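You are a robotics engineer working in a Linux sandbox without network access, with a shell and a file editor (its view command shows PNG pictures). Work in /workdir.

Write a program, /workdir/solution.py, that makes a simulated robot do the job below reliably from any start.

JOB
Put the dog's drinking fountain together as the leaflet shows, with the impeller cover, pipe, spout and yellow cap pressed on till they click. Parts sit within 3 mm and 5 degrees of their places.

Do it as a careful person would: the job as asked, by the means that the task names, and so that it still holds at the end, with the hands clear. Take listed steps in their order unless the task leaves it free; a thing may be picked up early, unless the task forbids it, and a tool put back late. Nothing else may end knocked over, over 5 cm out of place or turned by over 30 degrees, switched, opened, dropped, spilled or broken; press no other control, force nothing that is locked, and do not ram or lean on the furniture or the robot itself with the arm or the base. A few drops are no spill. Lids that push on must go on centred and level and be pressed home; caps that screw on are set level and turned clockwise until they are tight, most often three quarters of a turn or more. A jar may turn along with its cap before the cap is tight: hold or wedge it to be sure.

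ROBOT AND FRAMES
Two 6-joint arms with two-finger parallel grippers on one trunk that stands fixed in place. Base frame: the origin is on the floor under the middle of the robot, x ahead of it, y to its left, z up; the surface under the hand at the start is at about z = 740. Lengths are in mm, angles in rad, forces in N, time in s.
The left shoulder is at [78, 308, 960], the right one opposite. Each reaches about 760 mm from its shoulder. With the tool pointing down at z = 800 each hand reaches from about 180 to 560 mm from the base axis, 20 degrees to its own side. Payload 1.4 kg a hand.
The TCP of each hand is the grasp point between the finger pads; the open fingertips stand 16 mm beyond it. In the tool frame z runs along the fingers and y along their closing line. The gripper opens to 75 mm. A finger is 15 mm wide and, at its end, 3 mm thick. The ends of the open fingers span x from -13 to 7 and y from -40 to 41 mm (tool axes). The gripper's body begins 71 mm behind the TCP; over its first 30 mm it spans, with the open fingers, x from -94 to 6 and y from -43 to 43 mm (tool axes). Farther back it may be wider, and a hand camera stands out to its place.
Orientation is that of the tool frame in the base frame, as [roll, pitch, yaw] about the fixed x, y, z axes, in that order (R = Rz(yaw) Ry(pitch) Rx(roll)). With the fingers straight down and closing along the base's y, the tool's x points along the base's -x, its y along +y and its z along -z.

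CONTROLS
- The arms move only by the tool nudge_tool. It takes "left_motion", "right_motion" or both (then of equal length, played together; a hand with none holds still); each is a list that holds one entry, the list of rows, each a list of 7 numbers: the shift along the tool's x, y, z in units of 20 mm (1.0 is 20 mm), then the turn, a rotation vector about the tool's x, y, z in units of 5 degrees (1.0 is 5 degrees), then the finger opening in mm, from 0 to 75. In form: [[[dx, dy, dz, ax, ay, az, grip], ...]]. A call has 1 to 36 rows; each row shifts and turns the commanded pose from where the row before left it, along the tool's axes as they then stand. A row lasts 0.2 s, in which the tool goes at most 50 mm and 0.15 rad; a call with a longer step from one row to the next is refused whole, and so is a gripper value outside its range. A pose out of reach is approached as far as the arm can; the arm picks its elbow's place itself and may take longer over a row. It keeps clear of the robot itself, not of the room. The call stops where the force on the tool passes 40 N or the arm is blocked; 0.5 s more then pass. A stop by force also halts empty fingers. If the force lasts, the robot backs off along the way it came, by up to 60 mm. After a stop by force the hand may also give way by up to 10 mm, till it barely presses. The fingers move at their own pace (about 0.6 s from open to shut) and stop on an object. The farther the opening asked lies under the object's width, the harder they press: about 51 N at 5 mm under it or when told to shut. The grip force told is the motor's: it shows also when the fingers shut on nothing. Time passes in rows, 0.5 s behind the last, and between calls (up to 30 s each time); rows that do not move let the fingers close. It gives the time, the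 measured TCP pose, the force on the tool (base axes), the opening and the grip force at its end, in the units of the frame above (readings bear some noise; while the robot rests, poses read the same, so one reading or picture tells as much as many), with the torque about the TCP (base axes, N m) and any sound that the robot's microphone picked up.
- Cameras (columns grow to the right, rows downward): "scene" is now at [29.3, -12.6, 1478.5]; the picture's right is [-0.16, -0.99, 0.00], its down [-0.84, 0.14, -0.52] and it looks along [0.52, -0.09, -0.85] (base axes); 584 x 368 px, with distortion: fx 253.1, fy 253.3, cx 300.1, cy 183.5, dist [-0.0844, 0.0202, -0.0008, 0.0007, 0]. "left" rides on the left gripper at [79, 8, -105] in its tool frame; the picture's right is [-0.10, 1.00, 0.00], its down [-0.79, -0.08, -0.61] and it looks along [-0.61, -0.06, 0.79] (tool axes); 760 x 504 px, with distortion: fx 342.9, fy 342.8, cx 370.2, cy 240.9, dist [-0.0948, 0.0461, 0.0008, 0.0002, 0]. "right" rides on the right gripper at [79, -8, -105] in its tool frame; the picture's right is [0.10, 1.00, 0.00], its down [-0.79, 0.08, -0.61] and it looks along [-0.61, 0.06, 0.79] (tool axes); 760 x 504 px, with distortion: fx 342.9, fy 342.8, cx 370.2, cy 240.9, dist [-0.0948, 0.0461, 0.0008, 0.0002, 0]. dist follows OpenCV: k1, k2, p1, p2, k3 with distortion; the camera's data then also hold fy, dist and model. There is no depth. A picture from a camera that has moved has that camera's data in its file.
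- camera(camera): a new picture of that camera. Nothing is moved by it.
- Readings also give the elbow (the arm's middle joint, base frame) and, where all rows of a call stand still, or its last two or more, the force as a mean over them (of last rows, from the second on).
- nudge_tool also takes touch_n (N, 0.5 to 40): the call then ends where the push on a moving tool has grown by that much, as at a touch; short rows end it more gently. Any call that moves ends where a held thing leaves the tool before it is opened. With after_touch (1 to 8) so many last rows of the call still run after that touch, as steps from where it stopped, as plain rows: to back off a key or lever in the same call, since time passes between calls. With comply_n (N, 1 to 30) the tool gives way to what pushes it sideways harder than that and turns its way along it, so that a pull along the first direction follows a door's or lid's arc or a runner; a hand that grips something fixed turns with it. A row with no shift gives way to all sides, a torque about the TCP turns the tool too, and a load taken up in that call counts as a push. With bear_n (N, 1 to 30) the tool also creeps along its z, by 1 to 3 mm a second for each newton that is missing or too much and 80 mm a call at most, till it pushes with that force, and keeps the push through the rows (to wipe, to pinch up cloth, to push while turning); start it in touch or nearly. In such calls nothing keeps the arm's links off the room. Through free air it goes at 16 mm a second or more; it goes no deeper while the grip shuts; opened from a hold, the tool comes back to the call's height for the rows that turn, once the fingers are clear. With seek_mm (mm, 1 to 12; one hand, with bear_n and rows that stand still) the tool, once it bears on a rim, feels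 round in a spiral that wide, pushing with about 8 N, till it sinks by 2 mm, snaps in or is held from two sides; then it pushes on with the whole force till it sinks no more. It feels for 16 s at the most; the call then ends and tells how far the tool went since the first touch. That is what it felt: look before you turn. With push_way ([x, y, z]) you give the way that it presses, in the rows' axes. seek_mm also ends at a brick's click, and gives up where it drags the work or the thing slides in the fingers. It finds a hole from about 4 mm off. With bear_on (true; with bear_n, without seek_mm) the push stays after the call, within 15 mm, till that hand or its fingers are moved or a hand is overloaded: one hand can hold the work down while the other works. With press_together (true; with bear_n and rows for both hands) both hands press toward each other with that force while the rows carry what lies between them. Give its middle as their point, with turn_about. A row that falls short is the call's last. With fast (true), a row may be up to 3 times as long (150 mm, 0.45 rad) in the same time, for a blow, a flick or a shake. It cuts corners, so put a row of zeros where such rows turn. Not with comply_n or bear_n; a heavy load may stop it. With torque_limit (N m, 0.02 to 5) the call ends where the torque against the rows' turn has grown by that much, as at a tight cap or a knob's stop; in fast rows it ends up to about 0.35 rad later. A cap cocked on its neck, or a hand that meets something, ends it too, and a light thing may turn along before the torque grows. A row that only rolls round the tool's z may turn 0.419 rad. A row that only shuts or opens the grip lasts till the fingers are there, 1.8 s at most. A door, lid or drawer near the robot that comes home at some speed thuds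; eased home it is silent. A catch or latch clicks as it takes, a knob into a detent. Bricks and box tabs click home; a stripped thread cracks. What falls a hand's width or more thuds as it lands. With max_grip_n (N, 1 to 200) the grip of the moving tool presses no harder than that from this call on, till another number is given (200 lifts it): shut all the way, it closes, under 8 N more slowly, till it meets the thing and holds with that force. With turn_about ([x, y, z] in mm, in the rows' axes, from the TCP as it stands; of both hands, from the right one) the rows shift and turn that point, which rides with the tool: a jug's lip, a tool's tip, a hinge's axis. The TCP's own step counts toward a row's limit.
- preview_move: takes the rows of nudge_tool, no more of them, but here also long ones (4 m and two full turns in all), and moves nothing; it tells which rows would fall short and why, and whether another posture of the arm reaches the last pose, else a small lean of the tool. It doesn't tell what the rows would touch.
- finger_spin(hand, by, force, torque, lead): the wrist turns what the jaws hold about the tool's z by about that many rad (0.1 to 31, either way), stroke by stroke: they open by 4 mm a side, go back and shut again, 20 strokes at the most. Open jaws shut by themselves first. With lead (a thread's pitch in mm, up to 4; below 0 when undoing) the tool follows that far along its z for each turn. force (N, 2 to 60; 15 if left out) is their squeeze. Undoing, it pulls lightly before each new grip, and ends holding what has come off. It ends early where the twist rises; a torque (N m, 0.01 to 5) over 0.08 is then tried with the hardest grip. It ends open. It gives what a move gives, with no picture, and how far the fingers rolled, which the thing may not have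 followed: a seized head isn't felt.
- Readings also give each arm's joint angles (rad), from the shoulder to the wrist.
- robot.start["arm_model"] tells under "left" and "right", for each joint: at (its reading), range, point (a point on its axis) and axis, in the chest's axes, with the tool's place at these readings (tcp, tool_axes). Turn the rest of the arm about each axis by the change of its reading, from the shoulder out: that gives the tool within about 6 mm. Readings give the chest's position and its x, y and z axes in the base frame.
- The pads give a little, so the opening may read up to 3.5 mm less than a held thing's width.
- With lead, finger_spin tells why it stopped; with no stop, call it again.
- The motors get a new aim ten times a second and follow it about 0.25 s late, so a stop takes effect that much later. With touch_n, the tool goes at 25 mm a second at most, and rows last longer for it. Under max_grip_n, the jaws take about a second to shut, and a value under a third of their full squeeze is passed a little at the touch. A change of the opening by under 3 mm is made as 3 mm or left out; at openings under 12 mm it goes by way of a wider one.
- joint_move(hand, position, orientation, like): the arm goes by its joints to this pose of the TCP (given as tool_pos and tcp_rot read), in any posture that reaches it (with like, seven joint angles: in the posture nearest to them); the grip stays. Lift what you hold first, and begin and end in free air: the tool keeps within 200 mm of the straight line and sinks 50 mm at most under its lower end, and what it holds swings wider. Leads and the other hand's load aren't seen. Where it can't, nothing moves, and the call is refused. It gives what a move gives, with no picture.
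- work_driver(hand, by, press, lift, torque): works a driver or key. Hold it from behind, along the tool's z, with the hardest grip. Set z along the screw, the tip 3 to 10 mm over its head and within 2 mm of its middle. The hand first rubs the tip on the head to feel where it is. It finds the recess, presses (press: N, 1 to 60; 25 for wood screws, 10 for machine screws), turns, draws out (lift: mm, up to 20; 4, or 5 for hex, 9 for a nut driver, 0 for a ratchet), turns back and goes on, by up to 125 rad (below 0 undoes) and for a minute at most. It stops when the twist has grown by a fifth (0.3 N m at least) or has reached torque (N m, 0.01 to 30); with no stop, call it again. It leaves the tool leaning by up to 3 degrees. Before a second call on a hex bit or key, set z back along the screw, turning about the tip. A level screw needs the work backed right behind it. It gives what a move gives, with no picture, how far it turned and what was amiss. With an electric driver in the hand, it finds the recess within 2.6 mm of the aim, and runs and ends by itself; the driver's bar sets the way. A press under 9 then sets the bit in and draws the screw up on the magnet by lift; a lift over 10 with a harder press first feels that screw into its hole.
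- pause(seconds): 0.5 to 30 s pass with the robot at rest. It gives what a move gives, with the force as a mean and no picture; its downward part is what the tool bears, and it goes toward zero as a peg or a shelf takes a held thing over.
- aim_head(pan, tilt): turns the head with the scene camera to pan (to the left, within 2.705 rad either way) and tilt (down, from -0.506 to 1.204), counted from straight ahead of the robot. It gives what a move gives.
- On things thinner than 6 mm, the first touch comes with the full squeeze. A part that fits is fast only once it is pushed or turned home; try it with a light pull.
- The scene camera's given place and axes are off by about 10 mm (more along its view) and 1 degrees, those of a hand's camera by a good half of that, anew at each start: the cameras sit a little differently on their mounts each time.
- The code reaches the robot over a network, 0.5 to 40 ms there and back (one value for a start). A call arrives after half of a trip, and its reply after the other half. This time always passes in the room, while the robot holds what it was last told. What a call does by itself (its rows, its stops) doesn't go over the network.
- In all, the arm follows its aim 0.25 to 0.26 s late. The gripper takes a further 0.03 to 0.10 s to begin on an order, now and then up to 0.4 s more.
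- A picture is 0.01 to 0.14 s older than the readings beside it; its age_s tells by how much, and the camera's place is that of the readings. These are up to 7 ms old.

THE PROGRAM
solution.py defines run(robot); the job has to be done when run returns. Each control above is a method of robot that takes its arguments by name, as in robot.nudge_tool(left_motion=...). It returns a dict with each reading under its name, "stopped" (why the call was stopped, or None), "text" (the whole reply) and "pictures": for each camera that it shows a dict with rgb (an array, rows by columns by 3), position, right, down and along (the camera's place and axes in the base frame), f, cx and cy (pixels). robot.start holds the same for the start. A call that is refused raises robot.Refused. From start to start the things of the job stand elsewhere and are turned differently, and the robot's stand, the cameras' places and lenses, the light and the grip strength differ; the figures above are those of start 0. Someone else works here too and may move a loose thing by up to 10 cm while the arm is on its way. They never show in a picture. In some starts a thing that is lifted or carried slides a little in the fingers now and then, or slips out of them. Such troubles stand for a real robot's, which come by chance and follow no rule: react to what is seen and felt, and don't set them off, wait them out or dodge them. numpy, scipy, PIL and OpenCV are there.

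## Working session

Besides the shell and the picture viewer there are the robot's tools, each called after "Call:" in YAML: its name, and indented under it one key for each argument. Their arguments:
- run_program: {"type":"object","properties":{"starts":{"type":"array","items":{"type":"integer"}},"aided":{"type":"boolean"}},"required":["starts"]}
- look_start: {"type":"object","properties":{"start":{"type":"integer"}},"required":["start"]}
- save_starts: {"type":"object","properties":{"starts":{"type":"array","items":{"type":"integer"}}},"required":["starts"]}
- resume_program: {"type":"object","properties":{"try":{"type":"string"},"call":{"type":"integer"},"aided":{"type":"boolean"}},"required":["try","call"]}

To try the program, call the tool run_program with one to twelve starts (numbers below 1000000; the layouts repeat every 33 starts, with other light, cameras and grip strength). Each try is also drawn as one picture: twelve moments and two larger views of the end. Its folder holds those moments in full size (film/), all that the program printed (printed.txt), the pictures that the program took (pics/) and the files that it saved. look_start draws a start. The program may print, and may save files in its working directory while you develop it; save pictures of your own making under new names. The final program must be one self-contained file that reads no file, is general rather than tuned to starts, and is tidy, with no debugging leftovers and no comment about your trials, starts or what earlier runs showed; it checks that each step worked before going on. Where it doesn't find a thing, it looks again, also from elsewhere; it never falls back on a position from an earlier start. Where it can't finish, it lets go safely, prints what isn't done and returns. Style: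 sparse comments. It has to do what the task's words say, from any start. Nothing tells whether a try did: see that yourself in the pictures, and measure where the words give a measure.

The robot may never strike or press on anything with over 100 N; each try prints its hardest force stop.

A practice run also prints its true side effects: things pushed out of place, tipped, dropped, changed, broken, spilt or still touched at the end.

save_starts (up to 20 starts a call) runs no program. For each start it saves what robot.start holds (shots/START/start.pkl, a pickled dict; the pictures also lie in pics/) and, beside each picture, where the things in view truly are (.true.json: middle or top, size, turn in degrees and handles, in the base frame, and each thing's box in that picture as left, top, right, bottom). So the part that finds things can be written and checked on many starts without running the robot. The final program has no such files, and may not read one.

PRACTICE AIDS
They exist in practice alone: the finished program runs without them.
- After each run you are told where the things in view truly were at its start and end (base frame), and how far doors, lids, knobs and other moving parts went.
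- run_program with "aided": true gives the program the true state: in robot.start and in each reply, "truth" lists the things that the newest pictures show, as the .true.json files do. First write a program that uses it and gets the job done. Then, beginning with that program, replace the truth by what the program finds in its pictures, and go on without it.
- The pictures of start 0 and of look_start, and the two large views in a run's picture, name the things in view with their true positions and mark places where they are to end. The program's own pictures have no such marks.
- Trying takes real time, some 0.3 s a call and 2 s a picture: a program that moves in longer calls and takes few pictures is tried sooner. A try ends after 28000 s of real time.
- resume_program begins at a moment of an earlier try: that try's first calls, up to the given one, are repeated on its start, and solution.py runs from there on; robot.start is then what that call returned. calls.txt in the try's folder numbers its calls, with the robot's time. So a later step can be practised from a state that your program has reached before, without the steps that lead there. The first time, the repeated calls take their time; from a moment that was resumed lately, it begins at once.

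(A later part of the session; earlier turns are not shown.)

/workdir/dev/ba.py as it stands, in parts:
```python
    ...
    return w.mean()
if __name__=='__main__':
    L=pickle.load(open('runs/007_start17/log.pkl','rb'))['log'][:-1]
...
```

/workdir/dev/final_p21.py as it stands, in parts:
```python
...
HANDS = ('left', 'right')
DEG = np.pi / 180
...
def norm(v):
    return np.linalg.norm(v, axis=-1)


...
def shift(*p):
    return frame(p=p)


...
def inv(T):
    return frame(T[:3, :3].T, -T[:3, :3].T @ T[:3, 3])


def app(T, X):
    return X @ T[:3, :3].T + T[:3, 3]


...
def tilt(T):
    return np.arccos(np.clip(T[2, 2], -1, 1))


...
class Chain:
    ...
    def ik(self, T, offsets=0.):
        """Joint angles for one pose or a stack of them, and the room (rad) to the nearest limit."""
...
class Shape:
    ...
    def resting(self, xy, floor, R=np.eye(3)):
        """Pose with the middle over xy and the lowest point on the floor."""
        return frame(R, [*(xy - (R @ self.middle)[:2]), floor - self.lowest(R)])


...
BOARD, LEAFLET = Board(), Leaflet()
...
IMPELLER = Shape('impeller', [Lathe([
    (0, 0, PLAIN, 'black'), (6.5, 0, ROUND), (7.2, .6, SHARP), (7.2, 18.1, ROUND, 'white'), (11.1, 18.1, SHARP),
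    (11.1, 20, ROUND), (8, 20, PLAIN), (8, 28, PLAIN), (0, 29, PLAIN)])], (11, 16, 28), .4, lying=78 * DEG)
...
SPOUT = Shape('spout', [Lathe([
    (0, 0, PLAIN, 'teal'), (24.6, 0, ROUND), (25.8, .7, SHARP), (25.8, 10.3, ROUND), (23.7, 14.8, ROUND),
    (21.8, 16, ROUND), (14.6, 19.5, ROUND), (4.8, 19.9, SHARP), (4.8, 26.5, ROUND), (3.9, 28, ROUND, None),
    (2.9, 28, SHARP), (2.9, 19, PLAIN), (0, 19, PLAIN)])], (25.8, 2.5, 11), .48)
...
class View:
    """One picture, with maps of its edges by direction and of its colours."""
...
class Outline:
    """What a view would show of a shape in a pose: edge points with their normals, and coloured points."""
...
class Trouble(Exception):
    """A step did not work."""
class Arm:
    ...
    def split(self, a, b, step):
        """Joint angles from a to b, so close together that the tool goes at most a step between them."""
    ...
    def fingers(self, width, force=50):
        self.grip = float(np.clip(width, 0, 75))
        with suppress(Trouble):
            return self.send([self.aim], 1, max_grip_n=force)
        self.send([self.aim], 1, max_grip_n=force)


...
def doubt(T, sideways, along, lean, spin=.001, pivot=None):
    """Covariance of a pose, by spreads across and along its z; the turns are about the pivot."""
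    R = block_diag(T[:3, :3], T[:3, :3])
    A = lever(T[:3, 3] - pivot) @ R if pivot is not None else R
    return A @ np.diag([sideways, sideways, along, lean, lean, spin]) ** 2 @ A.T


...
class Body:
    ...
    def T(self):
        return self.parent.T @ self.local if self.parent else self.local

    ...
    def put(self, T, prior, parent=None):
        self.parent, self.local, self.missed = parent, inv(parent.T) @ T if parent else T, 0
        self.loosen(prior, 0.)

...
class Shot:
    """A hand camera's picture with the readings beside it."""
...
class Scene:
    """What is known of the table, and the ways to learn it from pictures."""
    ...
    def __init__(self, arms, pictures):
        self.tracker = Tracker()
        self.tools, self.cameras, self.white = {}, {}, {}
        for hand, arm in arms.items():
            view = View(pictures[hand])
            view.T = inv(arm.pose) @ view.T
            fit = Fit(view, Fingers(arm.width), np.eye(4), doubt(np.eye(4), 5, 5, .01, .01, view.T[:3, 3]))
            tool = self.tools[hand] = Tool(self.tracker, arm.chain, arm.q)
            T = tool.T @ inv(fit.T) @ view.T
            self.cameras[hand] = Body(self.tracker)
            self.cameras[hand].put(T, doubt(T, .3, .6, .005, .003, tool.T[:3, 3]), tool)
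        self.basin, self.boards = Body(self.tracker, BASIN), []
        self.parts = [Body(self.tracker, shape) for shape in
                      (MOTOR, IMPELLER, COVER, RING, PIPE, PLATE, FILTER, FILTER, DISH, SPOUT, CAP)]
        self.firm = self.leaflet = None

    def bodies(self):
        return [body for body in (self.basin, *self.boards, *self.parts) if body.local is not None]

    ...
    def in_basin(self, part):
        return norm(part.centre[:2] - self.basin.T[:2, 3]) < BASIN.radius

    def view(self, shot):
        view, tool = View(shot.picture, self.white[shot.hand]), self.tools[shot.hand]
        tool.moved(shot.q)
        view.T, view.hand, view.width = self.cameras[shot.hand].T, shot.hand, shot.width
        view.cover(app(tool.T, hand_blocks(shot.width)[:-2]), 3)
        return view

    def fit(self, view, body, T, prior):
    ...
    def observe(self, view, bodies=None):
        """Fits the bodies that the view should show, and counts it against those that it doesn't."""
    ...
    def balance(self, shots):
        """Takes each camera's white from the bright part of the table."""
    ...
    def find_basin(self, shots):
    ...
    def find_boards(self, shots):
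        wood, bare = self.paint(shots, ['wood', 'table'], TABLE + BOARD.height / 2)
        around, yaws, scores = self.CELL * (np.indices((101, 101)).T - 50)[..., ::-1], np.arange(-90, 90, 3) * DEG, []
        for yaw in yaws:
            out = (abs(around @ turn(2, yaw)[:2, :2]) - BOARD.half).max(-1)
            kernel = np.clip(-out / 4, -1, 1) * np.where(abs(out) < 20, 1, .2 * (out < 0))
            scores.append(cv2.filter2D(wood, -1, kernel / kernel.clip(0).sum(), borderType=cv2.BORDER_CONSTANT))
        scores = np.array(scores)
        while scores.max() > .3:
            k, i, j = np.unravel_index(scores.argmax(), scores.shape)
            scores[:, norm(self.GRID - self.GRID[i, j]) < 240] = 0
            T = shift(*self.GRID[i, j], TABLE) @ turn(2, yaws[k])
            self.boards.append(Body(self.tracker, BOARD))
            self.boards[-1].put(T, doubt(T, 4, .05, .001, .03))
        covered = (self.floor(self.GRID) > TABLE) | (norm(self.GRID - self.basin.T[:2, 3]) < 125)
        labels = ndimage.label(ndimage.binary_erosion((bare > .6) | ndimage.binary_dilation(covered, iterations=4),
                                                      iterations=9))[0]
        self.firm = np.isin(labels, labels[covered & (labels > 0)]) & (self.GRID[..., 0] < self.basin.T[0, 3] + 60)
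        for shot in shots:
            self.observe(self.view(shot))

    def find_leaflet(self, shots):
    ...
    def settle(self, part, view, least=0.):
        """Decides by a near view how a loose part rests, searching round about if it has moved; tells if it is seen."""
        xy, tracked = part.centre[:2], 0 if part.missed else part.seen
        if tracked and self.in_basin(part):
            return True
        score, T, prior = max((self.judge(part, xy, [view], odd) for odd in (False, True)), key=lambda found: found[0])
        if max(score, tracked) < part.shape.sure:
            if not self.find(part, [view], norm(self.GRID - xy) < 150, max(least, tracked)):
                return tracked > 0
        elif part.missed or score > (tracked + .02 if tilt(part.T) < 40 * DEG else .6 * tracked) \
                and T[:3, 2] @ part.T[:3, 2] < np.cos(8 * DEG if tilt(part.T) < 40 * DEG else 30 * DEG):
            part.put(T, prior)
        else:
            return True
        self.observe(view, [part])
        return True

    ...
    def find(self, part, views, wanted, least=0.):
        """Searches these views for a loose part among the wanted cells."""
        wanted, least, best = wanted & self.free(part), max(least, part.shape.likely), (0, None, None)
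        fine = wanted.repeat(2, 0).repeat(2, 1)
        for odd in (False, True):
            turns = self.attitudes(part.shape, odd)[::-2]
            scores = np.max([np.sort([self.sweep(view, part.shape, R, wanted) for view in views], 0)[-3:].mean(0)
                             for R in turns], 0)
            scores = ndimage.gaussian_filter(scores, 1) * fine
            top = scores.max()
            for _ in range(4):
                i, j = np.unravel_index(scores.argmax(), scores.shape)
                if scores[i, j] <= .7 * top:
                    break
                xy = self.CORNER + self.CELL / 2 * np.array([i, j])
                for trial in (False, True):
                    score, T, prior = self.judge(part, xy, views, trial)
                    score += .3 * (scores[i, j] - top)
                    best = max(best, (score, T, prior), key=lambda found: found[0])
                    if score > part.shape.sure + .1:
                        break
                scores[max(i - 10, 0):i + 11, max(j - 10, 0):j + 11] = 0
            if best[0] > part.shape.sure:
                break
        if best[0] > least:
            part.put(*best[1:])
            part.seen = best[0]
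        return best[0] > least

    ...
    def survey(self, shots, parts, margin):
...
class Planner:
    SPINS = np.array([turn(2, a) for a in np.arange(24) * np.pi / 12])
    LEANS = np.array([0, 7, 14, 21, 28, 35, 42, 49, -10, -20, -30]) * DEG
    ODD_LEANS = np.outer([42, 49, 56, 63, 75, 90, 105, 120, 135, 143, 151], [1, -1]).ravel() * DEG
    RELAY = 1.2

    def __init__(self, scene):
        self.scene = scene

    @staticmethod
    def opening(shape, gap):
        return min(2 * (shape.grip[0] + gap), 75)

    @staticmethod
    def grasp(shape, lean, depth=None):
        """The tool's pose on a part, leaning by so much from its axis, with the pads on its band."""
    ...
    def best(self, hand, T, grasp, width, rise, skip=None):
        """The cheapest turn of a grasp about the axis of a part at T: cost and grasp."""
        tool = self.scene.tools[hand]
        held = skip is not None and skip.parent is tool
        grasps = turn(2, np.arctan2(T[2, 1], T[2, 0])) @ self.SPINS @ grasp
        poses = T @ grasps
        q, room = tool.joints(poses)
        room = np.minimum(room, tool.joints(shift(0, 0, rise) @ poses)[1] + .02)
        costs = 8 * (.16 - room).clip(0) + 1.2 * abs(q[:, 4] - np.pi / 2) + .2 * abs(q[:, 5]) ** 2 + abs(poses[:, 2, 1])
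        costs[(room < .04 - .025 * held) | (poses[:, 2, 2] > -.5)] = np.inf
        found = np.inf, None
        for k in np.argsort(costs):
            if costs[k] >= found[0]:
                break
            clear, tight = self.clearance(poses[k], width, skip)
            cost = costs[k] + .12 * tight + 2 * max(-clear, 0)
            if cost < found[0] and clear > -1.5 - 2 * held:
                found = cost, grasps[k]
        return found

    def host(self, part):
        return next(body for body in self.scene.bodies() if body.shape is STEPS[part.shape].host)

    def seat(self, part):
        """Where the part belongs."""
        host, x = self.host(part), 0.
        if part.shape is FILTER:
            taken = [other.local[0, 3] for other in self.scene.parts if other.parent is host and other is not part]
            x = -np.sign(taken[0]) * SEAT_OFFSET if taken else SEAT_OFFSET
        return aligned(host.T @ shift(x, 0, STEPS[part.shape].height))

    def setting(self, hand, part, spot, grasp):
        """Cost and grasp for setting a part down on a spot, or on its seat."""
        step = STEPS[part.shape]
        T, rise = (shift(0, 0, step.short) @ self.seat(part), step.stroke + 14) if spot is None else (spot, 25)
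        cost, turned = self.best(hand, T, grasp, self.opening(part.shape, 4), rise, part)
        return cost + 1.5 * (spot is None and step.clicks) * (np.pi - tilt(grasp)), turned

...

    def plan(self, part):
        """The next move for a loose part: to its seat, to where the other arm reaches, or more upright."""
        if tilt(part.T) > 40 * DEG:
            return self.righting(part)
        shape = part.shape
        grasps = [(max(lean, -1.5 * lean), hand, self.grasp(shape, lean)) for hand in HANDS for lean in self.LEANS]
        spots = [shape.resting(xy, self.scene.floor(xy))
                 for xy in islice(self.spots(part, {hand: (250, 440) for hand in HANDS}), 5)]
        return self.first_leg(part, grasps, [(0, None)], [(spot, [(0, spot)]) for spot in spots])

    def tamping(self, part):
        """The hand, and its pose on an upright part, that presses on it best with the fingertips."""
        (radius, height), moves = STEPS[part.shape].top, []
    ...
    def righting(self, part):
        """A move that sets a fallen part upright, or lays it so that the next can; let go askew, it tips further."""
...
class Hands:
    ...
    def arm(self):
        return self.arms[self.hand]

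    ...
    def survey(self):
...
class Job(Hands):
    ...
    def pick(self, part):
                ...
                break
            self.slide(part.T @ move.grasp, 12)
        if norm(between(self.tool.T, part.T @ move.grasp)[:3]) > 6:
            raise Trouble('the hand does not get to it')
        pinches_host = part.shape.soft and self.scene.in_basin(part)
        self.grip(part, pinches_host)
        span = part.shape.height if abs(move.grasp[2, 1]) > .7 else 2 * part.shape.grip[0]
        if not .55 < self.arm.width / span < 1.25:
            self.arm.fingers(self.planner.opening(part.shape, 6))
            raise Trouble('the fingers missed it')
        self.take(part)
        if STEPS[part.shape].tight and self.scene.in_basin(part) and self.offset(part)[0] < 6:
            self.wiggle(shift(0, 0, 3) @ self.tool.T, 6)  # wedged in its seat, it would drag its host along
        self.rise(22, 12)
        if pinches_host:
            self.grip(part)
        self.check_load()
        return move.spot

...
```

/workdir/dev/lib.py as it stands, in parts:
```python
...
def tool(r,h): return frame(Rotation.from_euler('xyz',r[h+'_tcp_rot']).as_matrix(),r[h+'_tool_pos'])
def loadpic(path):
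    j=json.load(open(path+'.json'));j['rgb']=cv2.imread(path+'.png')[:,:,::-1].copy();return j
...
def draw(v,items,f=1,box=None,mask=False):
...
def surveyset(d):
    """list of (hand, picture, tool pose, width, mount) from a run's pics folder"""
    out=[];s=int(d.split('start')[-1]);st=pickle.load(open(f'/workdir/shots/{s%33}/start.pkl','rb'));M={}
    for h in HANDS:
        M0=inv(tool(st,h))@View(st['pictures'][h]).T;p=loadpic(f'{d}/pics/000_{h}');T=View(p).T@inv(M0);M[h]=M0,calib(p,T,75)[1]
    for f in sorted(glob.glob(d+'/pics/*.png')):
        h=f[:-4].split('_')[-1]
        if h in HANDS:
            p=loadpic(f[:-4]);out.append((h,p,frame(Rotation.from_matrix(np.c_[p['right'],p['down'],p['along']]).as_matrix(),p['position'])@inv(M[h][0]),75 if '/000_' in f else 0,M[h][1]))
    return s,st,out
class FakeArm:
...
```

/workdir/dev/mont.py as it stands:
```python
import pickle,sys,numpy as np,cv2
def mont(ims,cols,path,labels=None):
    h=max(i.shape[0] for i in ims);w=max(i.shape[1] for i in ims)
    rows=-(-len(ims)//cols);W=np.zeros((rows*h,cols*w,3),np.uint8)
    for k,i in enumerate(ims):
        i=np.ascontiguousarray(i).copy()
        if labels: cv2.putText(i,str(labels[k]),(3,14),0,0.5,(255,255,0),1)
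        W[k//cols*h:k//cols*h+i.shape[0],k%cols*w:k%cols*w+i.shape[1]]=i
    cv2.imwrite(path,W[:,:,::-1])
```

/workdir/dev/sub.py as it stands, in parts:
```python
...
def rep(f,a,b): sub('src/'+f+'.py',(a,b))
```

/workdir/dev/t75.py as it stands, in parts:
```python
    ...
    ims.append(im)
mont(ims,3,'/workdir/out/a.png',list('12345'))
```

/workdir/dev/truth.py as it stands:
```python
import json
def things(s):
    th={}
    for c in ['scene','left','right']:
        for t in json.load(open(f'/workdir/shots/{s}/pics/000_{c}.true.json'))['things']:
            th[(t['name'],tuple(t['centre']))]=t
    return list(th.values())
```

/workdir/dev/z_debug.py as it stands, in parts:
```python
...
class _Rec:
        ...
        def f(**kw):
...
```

View /workdir/out/m1.png

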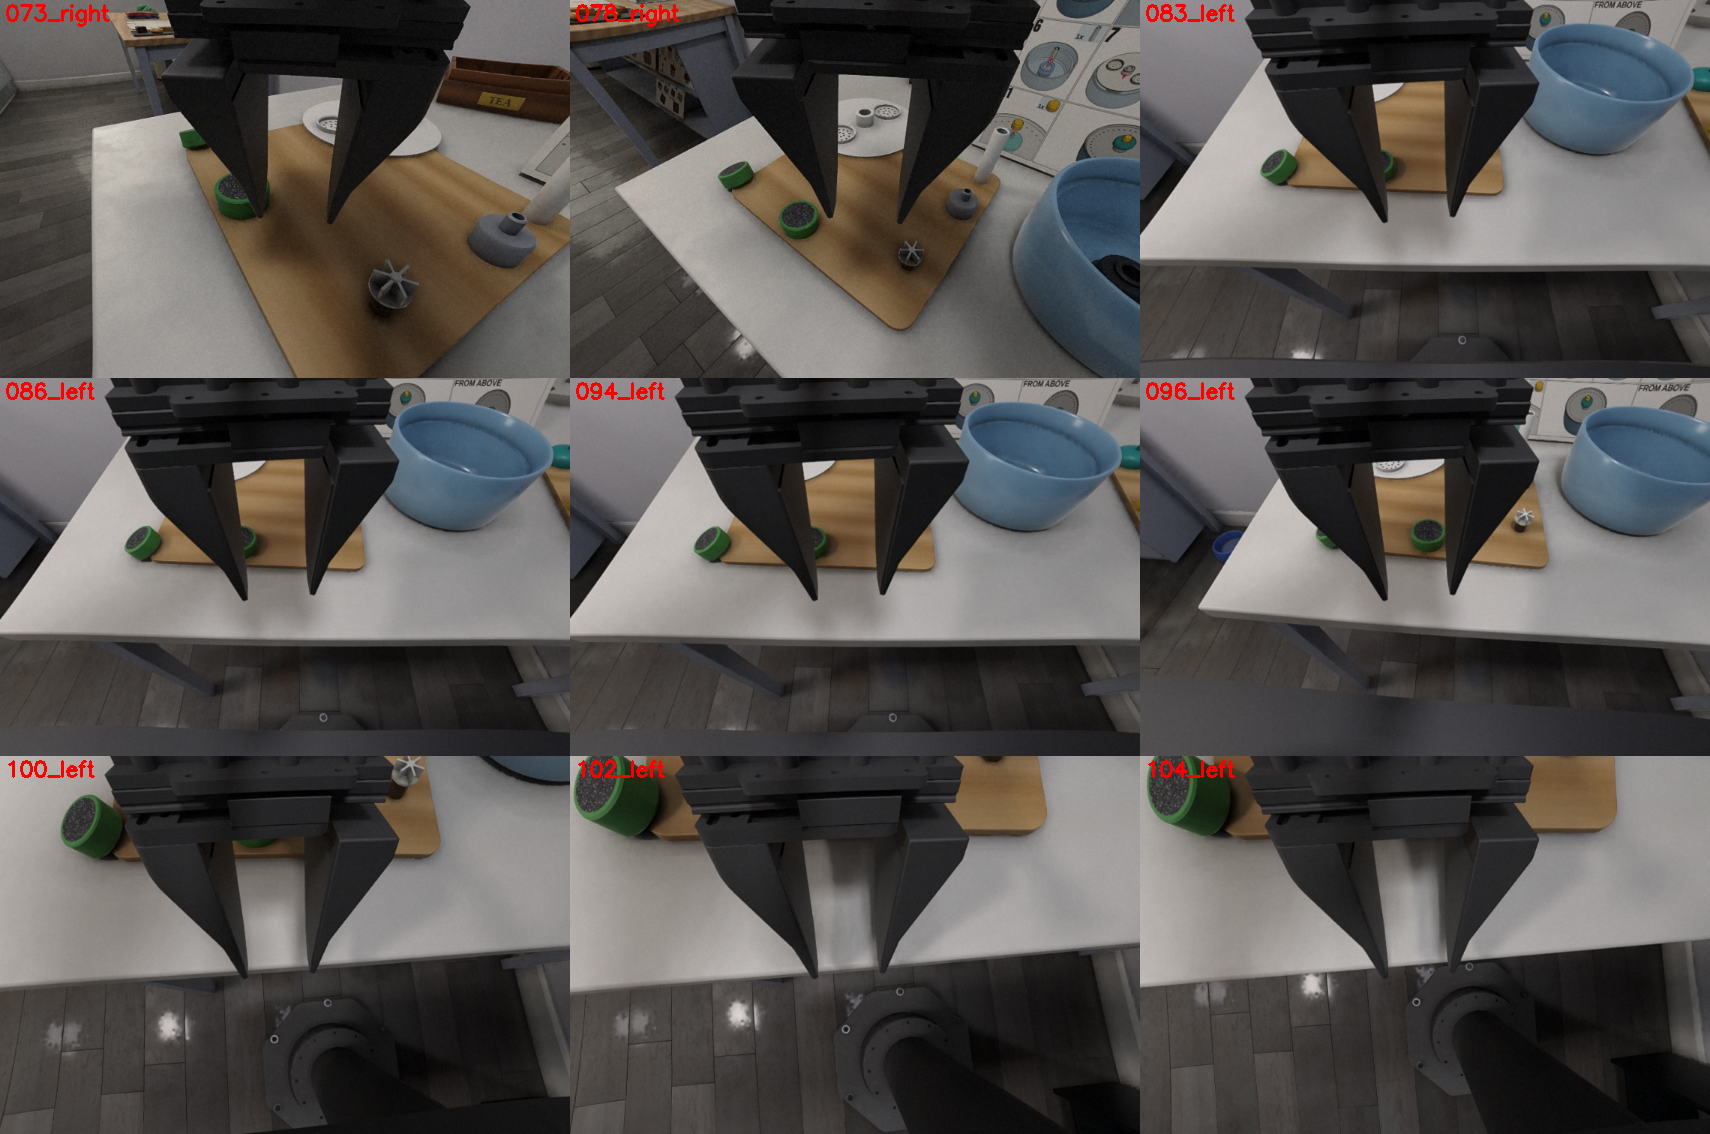

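```bash
cd /workdir && grep -A12 "== spout" runs/053_start1003/log.txt | cut -c1-160; cat > dev/t102.py <<'E'
from lib import *
def rebuilt(d):
    s=int(d.split('start')[-1])
    st=pickle.load(open(f'/workdir/shots/{s%33}/start.pkl','rb'));M={};out=[]
    for h in HANDS:
        M[h]=inv(tool(st,h))@View(st['pictures'][h]).T
    def shot(f,w):
        h=f[:-4].split('_')[-1];p=loadpic(f[:-4]);return h,p,View(p).T@inv(M[h]),w
    fs=[f for f in sorted(glob.glob(d+'/pics/*.png')) if 'scene' not in f][:10]
    out=[shot(f,75 if '/000_' in f else 0) for f in fs]
    arms={h:FakeArm(st,h,[o for o in out if o[0]==h][0][2]) for h in HANDS}
    sc=Scene(arms,{h:[o for o in out if o[0]==h][0][1] for h in HANDS})
    mk=lambda h,p,T,w:Shot(h,p,arms[h].chain.ik(T)[0],w)
    shots=[mk(*o) for o in out]
    sc.balance(shots);sc.find_basin(shots);sc.find_boards(shots);sc.find_leaflet(shots);sc.survey(shots,sc.parts,130)
    return sc,shots,lambda name,w:mk(*shot(f'{d}/pics/{name}.png',w))
if __name__=='__main__':
    sc,shots,get=rebuilt('runs/052_start1003')
    pl=Planner(sc);motor,imp=sc.parts[:2]
    motor.put(pl.seat(motor),doubt(motor.T,1,1,.01),sc.basin)
    J=Scene.judge
    def judge(s,part,xy,views,odd):
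        r=J(s,part,xy,views,odd);print('   judge',xy,odd,'%.2f'%r[0],r[1] is not None and (app(r[1],part.shape.middle),round(tilt(r[1])/DEG)));return r
    Scene.judge=judge
    for n in ('067_right','071_right','073_right','078_right','083_left','086_left'):
        v=sc.view(get(n,34));sc.observe(v);print(n,sc.tools[v.hand].T[:3,3],'imp',imp.centre,imp.seen,imp.missed)
        print(' settle',sc.settle(imp,v),imp.centre,tilt(imp.T)/DEG,imp.seen,imp.missed)
E
OMP_NUM_THREADS=1 python3 dev/t102.py; sed -n 50,75p runs/052_start1003/calls.txt | tr '\n' ';'
```

```text
== spout #324 t347
 plan right cost 1.2 lean 14 seat
  look #327 t351 w63.7 spout [ 566.3 -362.1  762.5] t0.5 s0.74 | boa77 dis64 spo74
 settle spout [ 566.3 -362.1  762.5] t0.5 s0.74
 plan right cost 1.2 lean 14 seat
  look #329 t353 w63.7 spout [ 566.3 -362.1  762.4] t0.4 s0.72 | boa73 spo72
  look #331 t355 w63.7 spout [ 566.3 -362.1  762.4] t0.3 s0.67 | boa83 spo67
  look #333 t356 w63.7 spout [ 566.3 -362.1  762.4] t0.2 s0.68 | boa85 spo68
 took #334 t357 w49.2
  look #336 t358 w49.2 spout [ 565.7 -361.7  783.4] t1.0 s0.67 | boa82 spo67
  look #339 t362 w49.2 spout [ 490. -123.  912.] t0.3 s0.66 seat[-1.   3.1 41.5] | boa88 pip71 dis66 spo66
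  look #341 t363 w49.2 spout [ 489.4 -125.9  896.6] t0.3 s0.63 seat[-1.6  0.2 26.1] | boa87 dis62 spo63
  look #343 t364 w49.2 spout [ 492.1 -126.3  893.2] t0.5 s0.64 seat[ 1.2 -0.3 22.7] | boa82 dis64 spo64
067_right [ 488.61 -125.29  799.25] imp [368.15 100.28 763.96] 0.7042103955775525 0
   judge [368.15 100.28] False 0.00 False
   judge [368.15 100.28] True 0.00 False
 settle True [368.15 100.28 763.96] 0.7704579107290425 0.7042103955775525 0
071_right [366.5   99.69 877.3 ] imp [368.16 100.19 764.07] 0.6473282496339899 0
   judge [368.16 100.19] False 0.67 (array([368.03,  99.99, 764.36]), 1)
   judge [368.16 100.19] True 0.24 (array([374.78, 103.52, 754.69]), 69)
 settle True [368.16 100.19 764.07] 0.700991734971208 0.6473282496339899 0
073_right [366.12  99.79 804.12] imp [368.14 100.17 764.12] 0.6473282496339899 1
   judge [368.14 100.17] False 0.05 (array([360.72, 101.21, 762.24]), 2)
   judge [368.14 100.17] True 0.03 (array([368.37, 100.33, 755.86]), 74)
   judge [248. 190.] False 0.19 (array([246.83, 191.32, 755.18]), 4)
   judge [248. 190.] True 0.23 (array([243.38, 187.6 , 747.73]), 89)
   judge [246. 168.] False 0.15 (array([247.16, 171.89, 756.49]), 5)
   judge [246. 168.] True 0.27 (array([239.75, 165.47, 751.48]), 67)
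   judge [392.  48.] False 0.35 (array([391.01,  47.6 , 765.06]), 0)
   judge [392.  48.] True 0.21 (array([397.15,  50.86, 763.9 ]), 177)
   judge [482.  18.] False 0.20 (array([482.91,  27.72, 764.38]), 3)
   judge [482.  18.] True 0.13 (array([480.14,  20.45, 758.94]), 99)
   judge [474.  30.] False 0.19 (array([478.78,  36.8 , 770.12]), 1)
   judge [474.  30.] True 0.26 (array([479.8 ,  32.38, 759.98]), 70)
   judge [400.  48.] False 0.30 (array([391.23,  47.67, 764.7 ]), 0)
   judge [400.  48.] True 0.23 (array([398.06,  51.36, 762.47]), 178)
   judge [240. 164.] False 0.16 (array([242.75, 158.94, 752.1 ]), 3)
   judge [240. 164.] True 0.28 (array([238.05, 161.98, 751.04]), 66)
   judge [240. 142.] False 0.13 (array([242.73, 146.79, 753.79]), 3)
   judge [240. 142.] True 0.18 (array([239.25, 143.56, 750.58]), 68)
 settle True [390.89  47.58 765.3 ] 0.5834134356141356 0.3629700966506651 0
078_right [338.29  62.37 888.8 ] imp [391.03  47.42 765.43] 0.3565668029506455 0
   judge [391.03  47.42] False 0.35 (array([391.67,  47.47, 764.39]), 0)
   judge [391.03  47.42] True 0.27 (array([396.93,  49.11, 759.4 ]), 64)
   judge [392.  48.] False 0.35 (array([391.84,  47.45, 764.07]), 0)
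   judge [392.  48.] True 0.24 (array([398.48,  45.7 , 757.98]), 71)
   judge [518.  -6.] False 0.24 (array([517.95,  -6.64, 754.46]), 4)
   judge [518.  -6.] True 0.17 (array([522.52,  -5.48, 756.84]), 86)
   judge [434.   0.] False 0.19 (array([432.92,  -2.38, 755.39]), 3)
   judge [434.   0.] True 0.17 (array([429.31,   5.84, 748.56]), 91)
   judge [490.   2.] False 0.21 (array([489.52,   2.79, 754.03]), 1)
   judge [490.   2.] True 0.25 (array([490.15,  11.36, 749.6 ]), 87)
   judge [252. 102.] False 0.16 (array([249.21, 113.29, 755.64]), 2)
   judge [252. 102.] True 0.31 (array([250.38,  98.98, 749.89]), 74)
   judge [324. 150.] False 0.17 (array([321.36, 152.38, 754.48]), 4)
   judge [324. 150.] True 0.20 (array([330.47, 145.77, 752.  ]), 75)
   judge [398.  46.] False 0.32 (array([392.18,  47.56, 763.48]), 0)
   judge [398.  46.] True 0.27 (array([398.64,  45.58, 757.98]), 70)
   judge [452. -26.] False 0.21 (array([448.8 , -22.84, 753.3 ]), 5)
   judge [452. -26.] True 0.17 (array([449.95, -26.42, 752.02]), 76)
 settle True [391.03  47.42 765.43] 0.40188940989571664 0.3565668029506455 0
083_left [238.53 110.42 887.6 ] imp [390.92  47.38 765.4 ] 0.3565668029506455 0
   judge [390.92  47.38] False 0.00 False
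   judge [390.92  47.38] True 0.00 False
   judge [256. 114.] False 0.23 (array([253.53, 115.9 , 754.67]), 4)
   judge [256. 114.] True 0.14 (array([257.57, 113.86, 752.76]), 78)
   judge [254.  82.] False 0.19 (array([253.28,  81.97, 754.66]), 2)
   judge [254.  82.] True 0.14 (array([254.65,  85.32, 751.13]), 68)
   judge [254.  26.] False 0.17 (array([253.16,  21.54, 755.01]), 4)
   judge [254.  26.] True 0.08 (array([254.39,  23.04, 750.2 ]), 87)
   judge [254.  -6.] False 0.15 (array([253.19,  -5.68, 753.94]), 5)
   judge [254.  -6.] True 0.16 (array([241.76,  -4.78, 746.57]), 73)
   judge [244.  36.] False 0.14 (array([247.09,  32.84, 755.3 ]), 3)
   judge [244.  36.] True 0.14 (array([240.25,  38.94, 747.22]), 81)
   judge [244.  68.] False 0.16 (array([247.05,  69.05, 754.4 ]), 3)
   judge [244.  68.] True 0.34 (array([240.5 ,  69.08, 747.11]), 79)
 settle True [390.92  47.38 765.4 ] 0.3934130963985209 0.3565668029506455 0
086_left [233.33 112.9  888.82] imp [390.87  47.35 765.38] 0.3565668029506455 0
   judge [390.87  47.35] False 0.00 False
   judge [390.87  47.35] True 0.00 False
   judge [254.  80.] False 0.19 (array([253.  ,  78.91, 754.81]), 4)
   judge [254.  80.] True 0.21 (array([242.  ,  79.73, 745.84]), 70)
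   judge [256. 114.] False 0.24 (array([253.09, 117.06, 754.49]), 4)
   judge [256. 114.] True 0.14 (array([254.39, 113.71, 750.77]), 74)
   judge [248.   4.] False 0.20 (array([246.08,   2.52, 754.45]), 4)
   judge [248.   4.] True 0.22 (array([239.69,   4.2 , 746.92]), 78)
   judge [254.  26.] False 0.17 (array([252.71,  26.95, 754.41]), 4)
   judge [254.  26.] True 0.11 (array([254.25,  25.34, 749.22]), 76)
   judge [244.  34.] False 0.17 (array([246.08,  36.35, 754.66]), 3)
   judge [244.  34.] True 0.22 (array([239.54,  34.04, 747.48]), 78)
   judge [388. -68.] False 0.16 (array([387.29, -67.02, 754.09]), 3)
   judge [388. -68.] True 0.19 (array([388.24, -67.77, 749.71]), 91)
   judge [316. 112.] False 0.10 (array([310.22, 109.32, 754.07]), 1)
   judge [316. 112.] True 0.23 (array([317.11, 115.28, 750.66]), 78)
   judge [376. -90.] False 0.13 (array([374.2 , -86.83, 753.57]), 2)
   judge [376. -90.] True 0.17 (array([379.73, -90.5 , 752.82]), 86)
 settle True [390.87  47.35 765.38] 0.3873532483401648 0.3565668029506455 0
50 77.8 s nudge_tool;51 78.9 s nudge_tool;52 80.0 s nudge_tool;53 81.3 s nudge_tool;54 81.4 s camera;55 83.5 s nudge_tool;56 84.6 s nudge_tool;57 84.7 s camera;58 87.6 s nudge_tool;59 88.6 s pause;60 88.6 s camera;61 90.4 s nudge_tool;62 90.4 s camera;63 93.1 s pause;64 94.4 s nudge_tool;65 96.0 s nudge_tool;66 96.0 s camera;67 103.8 s nudge_tool;68 104.8 s pause;69 107.5 s nudge_tool;70 107.5 s camera;71 115.3 s nudge_tool;72 115.3 s camera;73 124.7 s pause;74 126.1 s nudge_tool;75 127.0 s nudge_tool;
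```

```bash
cd /workdir && cat > dev/t103.py <<'E'
from t102 import *
sc,shots,get=rebuilt('runs/052_start1003')
pl=Planner(sc);motor,imp=sc.parts[:2]
motor.put(pl.seat(motor),doubt(motor.T,1,1,.01),sc.basin)
ims=[]
for n,xy in (('071_right',(368,100)),('073_right',(391,47.5)),('078_right',(391,47.5)),('096_left',(391,47.5))):
    v=sc.view(get(n,34));sc.observe(v,[b for b in sc.bodies() if b is not imp])
    T=IMPELLER.resting(np.array(xy),749.)
    f=sc.fit(v,imp,T,doubt(T,3,1.5,.04))
    print(n,f.score,f.support,f.colour,f.share,f.count,f.total,f.surprise,f.T[:3,3])
    o=Outline(v,IMPELLER,f.T);c=o.u.mean(0).astype(int);box=(c[0]-50,c[1]-50,c[0]+50,c[1]+50)
    ims+= [draw(v,[],4,box),draw(v,[o],4,box)]
mont(ims,4,'out/a.png')
E
OMP_NUM_THREADS=1 python3 dev/t103.py
```

```text
071_right 0.6754265293363234 0.8151148366339919 0.7143790849673203 1.0 30 30 0.3836842173015363 [367.99  99.86 749.83]
073_right 0.35511242419276745 0.6379551101338 0.2610695187165775 1.0 48 48 1.2738292865117242 [390.93  47.64 750.68]
078_right 0.34552907375091796 0.6274699481093085 0.2511171910624715 1.0 30 30 0.3977071369834164 [391.72  47.42 749.84]
096_left 0.6650045161883273 0.7833872072418778 0.7481392557022809 1.0 20 20 0.42492048320028886 [392.    47.3  749.65]
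```

View /workdir/out/a.png

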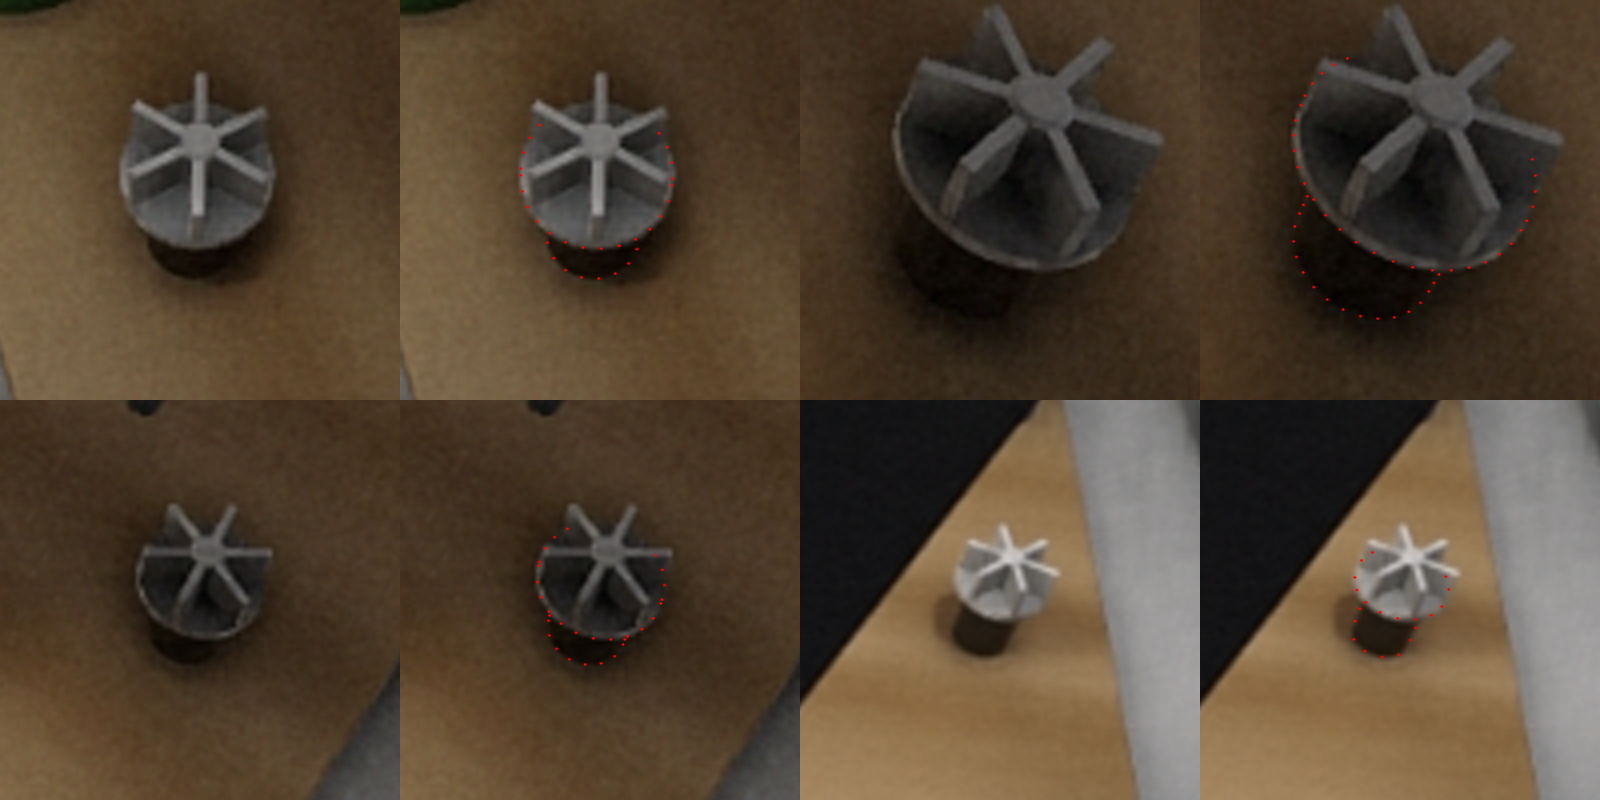

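```bash
cd /workdir && cat > dev/t104.py <<'E'
from t102 import *
sc,shots,get=rebuilt('runs/052_start1003')
pl=Planner(sc);spout=sc.parts[-2]
for p in sc.parts[:-2]:
    T=pl.seat(p);p.put(T,doubt(T,1,1,.01),pl.host(p));p.home=True
m=pl.plan(spout);print('plan',m.hand,m.cost,m.spot)
for lean in pl.LEANS:
    g=pl.grasp(SPOUT,lean)
    print(round(lean/DEG),pl.best('right',spout.T,g,pl.opening(SPOUT,6),35)[0],pl.setting('right',spout,None,g)[0])
ims=[]
for n in ('612_right','616_right','618_right'):
    v=sc.view(get(n,63.6));sc.observe(v);print(n,sc.settle(spout,v),spout.centre,tilt(spout.T)/DEG,spout.seen,spout.missed)
    m=pl.plan(spout);print('plan',m.hand,m.cost)
    ims.append(draw(v,[Outline(v,LEAFLET,sc.leaflet),Outline(v,SPOUT,spout.T)],1))
v=sc.view(shots[3]);ims.append(draw(v,[Outline(v,LEAFLET,sc.leaflet),Outline(v,SPOUT,spout.T)],1))
mont(ims,2,'out/a.png')
L0=sc.leaflet
for dx,dy in ((-5,0),(-10,0),(-15,0),(-20,0),(0,-10),(0,-20),(0,-60),(-10,-10)):
    sc.leaflet=shift(dx,dy,0)@L0;m=pl.plan(spout);print(dx,dy,m.hand,m.cost)
E
OMP_NUM_THREADS=1 python3 dev/t104.py
```

```text
plan right 0.9817143037356744 None
0 1.198415999828028 0.5043728405530512
7 1.7534737072115258 0.6639764618691426
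14 0.34854388720734564 0.38882432124912253
21 0.3687633529211517 0.5870310319707516
28 0.38963558092305584 0.7860134398155061
35 0.4049790009719543 0.9855886397492986
42 0.43217499485313876 1.1854935731667577
49 1.1289701505593812 1.3853709967346506
-10 1.3170481675853287 0.9138344702290899
-20 1.492267171635313 1.3468481009563404
-30 1.674717011711297 1.7777537823177192
612_right True [ 565.72 -361.95  762.68] 0.1788496669363937 0.7469283998489952 0
plan right 0.9318050985733186
616_right True [ 565.72 -361.91  762.72] 0.21619063315536566 0.7689401739216607 0
plan right 0.9088377095354389
618_right True [ 565.7  -361.86  762.74] 0.2448994472302859 0.7379524518136413 0
plan right 0.9012657917772957
-5 0 right 0.9008663887055244
-10 0 right 0.9008663887055244
-15 0 right 0.9008663887055244
-20 0 right 0.9008663887055244
0 -10 right 0.9008663887055244
0 -20 right 0.9008663887055244
0 -60 right 0.9008663887055244
-10 -10 right 0.9008663887055244
```

View /workdir/out/a.png

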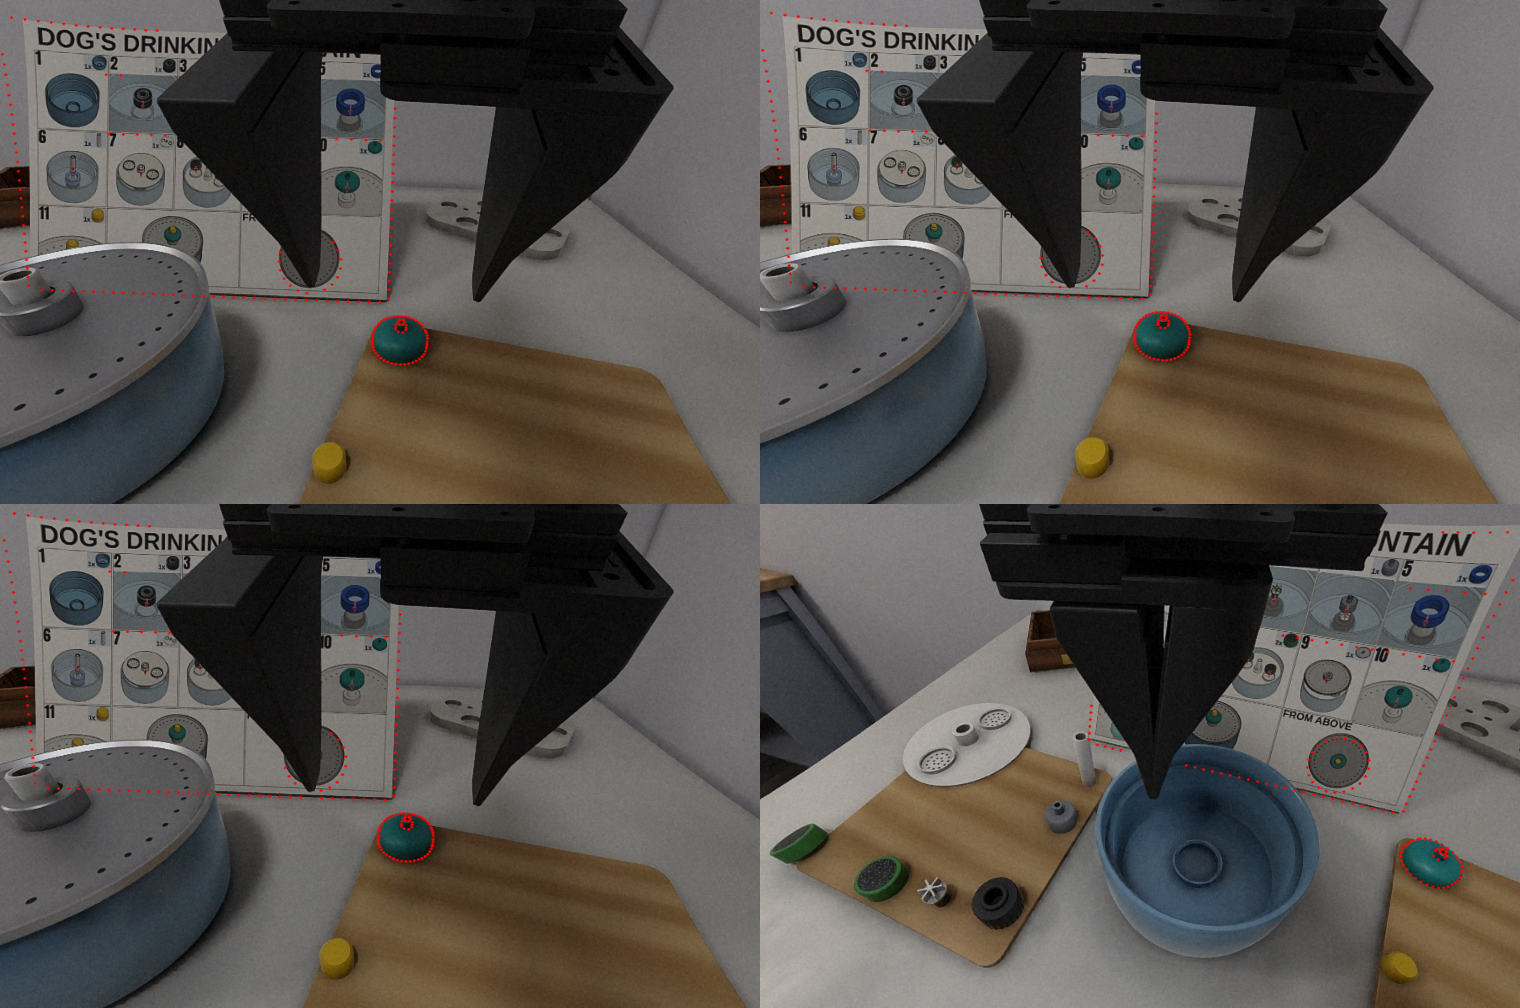

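```bash
cd /workdir && cat > dev/t105.py <<'E'
from t102 import *
sc,shots,get=rebuilt('runs/052_start1003')
pl=Planner(sc);spout=sc.parts[-2]
for p in sc.parts[:-2]:
    T=pl.seat(p);p.put(T,doubt(T,1,1,.01),pl.host(p));p.home=True
L0=spout.local
print(L0[2,3],[b.T[2,3] for b in sc.boards])
for dz in (-1,-2,-3,-4,-5):
    spout.local=shift(0,0,dz)@L0;m=pl.plan(spout);print(dz,m.hand,m.cost)
spout.local=L0
for name in ('pipe','dish'):
    p=[p for p in sc.parts if p.shape.name==name][0];L=p.local
    for dz in (-8,-4,4,8):
        p.local=shift(0,0,dz)@L;m=pl.plan(spout);print(name,dz,m.hand,m.cost)
    p.local=L
E
OMP_NUM_THREADS=1 python3 dev/t105.py; for r in 034 048 051; do for d in runs/${r}_*; do grep -A3 "== spout" $d/log.txt | grep -m1 settle | sed 's/.*\[//;s/\].*t/ t/' | awk '{printf "%s/%s ", $3,$4}'; done; echo; done; grep -l "no way to take" runs/0[3-5]*/log.txt
```

```text
748.5944046136049 [np.float64(740.0031326712426), np.float64(739.9883203051556)]
-1 right 3.101712926293015
-2 None inf
-3 None inf
-4 None inf
-5 None inf
pipe -8 right 0.9817143037302598
pipe -4 right 0.9817143037329672
pipe 4 right 0.9817143037383816
pipe 8 right 0.981714303741089
dish -8 right 0.9817143037356744
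dish -4 right 0.9817143037356744
dish 4 right 0.9817143037356744
dish 8 right 0.9817143037356744
762./t0.1 762.6/t0.7 763.4/t1.1 762.9/t0.8 763.2/t0.4 761.9/t0.4 762.3/t0.7 763.4/t0.6 759.5/t1.1 763.1/t0.4 762.9/t0.4 
762.1/t0.5 762.5/t0.6 763.2/t0.6 762.2/t17.1 759.9/t15.0 763.9/t0.8 762.1/t0.8 762.5/t0.1 761.2/t16.3 762.6/t0.5 762.4/t0.2 774.3/t81.0 
762.6/t2.1 763./t0.4 763.6/t0.6 762.8/t0.9 763.3/t0.4 761.1/t18.7 761.9/t0.3 763.2/t0.6 763.3/t0.6 762.4/t0.2 762.5/t0.3 762.6/t0.6 
runs/033_start238/log.txt
runs/045_start316/log.txt
```

```bash
cd /workdir/dev && cat sub.py && cat > p22.py <<'E'
from sub import *
rep('f_scene', "        self.firm = self.leaflet = None\n", "        self.firm = self.tabletop = self.leaflet = None\n")
rep('f_scene', """        self.firm = np.isin(labels, labels[covered & (labels > 0)]) & (self.GRID[..., 0] < self.basin.T[0, 3] + 60)
""", """        inner = np.isin(labels, labels[covered & (labels > 0)]).astype(np.uint8)
        self.firm = (inner > 0) & (self.GRID[..., 0] < self.basin.T[0, 3] + 60)
        cv2.fillConvexPoly(inner, cv2.convexHull(cv2.findNonZero(inner)), 1)
        self.tabletop = ndimage.binary_dilation(inner, iterations=6)
""")
rep('f_scene', """        \"\"\"Searches these views for a loose part among the wanted cells.\"\"\"
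""", """        \"\"\"Searches these views for a loose part among the wanted cells; the table's edge can mimic one.\"\"\"
""")
rep('f_scene', "        fine = wanted.repeat(2, 0).repeat(2, 1)\n", "        fine = (wanted * np.where(self.tabletop, 1, .6)).repeat(2, 0).repeat(2, 1)\n")
rep('f_scene', "                    score += .3 * (scores[i, j] - top)\n", "                    score += .3 * (scores[i, j] - top) - .12 * (not self.tabletop[i // 2, j // 2])\n")
rep('f_scene', "norm(self.GRID - xy) < 150, max(least, tracked)):", "norm(self.GRID - xy) < 150, max(least, tracked + .03)):")
rep('g_plan', """        self.scene = scene

    @staticmethod
    def opening""", """        self.scene, self.slack = scene, self.SLACKS[0]

    @staticmethod
    def opening""")
rep('g_plan', "    RELAY = 1.2\n", "    RELAY, SLACKS = 1.2, (1.5, 3.5, 6.)\n")
rep('g_plan', "clear > -1.5 - 2 * held:", "clear > -self.slack - 2 * held:")
rep('g_plan', """    def plan(self, part):
        \"\"\"The next move for a loose part: to its seat, to where the other arm reaches, or more upright.\"\"\"
        if tilt(part.T) > 40 * DEG:
            return self.righting(part)
        shape = part.shape
""", """    def plan(self, part):
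        \"\"\"The next move for a loose part, with the hand's margins cut only as far as need be.\"\"\"
        for self.slack in self.SLACKS:
            move = self.righting(part) if tilt(part.T) > 40 * DEG else self.carrying(part)
            if move.hand:
                break
        return move

    def carrying(self, part):
        \"\"\"A move that takes a standing part to its seat, or to where the other arm reaches it.\"\"\"
        shape = part.shape
""")
rep('h_job', """            self.arm.fingers(self.planner.opening(part.shape, 6))
            raise Trouble('the fingers missed it')
""", """            self.arm.fingers(self.planner.opening(part.shape, 6))
            if part.seen < part.shape.sure + .05 and not self.scene.in_basin(part):
                part.local = None
            raise Trouble('the fingers missed it')
""")
E
python3 p22.py && cd .. && OMP_NUM_THREADS=1 python3 dev/t105.py | head -7 && OMP_NUM_THREADS=1 python3 dev/t102.py | grep -v "judge"
```

```text
def sub(p,*pairs):
    p='/workdir/'+p;s=open(p).read()
    for a,b in pairs:
        assert s.count(a)==1,(p,a,s.count(a))
        s=s.replace(a,b)
    open(p,'w').write(s)
def cut(p,a,b,new):
    """replaces from a up to (not including) b"""
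    p='/workdir/'+p;s=open(p).read();assert s.count(a)==1,(a,s.count(a));i=s.index(a);j=s.index(b,i+1) if b else len(s)
    open(p,'w').write(s[:i]+new+s[j:])

def rep(f,a,b): sub('src/'+f+'.py',(a,b))
748.5944046136049 [np.float64(740.0031326712426), np.float64(739.9883203051556)]
-1 right 3.101712926293015
-2 right 5.221711548850357
-3 right 7.341710171407699
-4 right 9.416516441863706
-5 right 11.536515064421048
pipe -8 right 0.9817143037302598
067_right [ 488.61 -125.29  799.25] imp [368.15 100.28 763.96] 0.7042103955775525 0
 settle True [368.15 100.28 763.96] 0.7704579107290425 0.7042103955775525 0
071_right [366.5   99.69 877.3 ] imp [368.16 100.19 764.07] 0.6473282496339899 0
 settle True [368.16 100.19 764.07] 0.700991734971208 0.6473282496339899 0
073_right [366.12  99.79 804.12] imp [368.14 100.17 764.12] 0.6473282496339899 1
 settle True [390.89  47.58 765.3 ] 0.5834134356141356 0.3629700966506651 0
078_right [338.29  62.37 888.8 ] imp [391.03  47.42 765.43] 0.3565668029506455 0
 settle True [391.03  47.42 765.43] 0.40188940989571664 0.3565668029506455 0
083_left [238.53 110.42 887.6 ] imp [390.92  47.38 765.4 ] 0.3565668029506455 0
 settle True [390.92  47.38 765.4 ] 0.3934130963985209 0.3565668029506455 0
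086_left [233.33 112.9  888.82] imp [390.87  47.35 765.38] 0.3565668029506455 0
 settle True [390.87  47.35 765.38] 0.3873532483401648 0.3565668029506455 0
```

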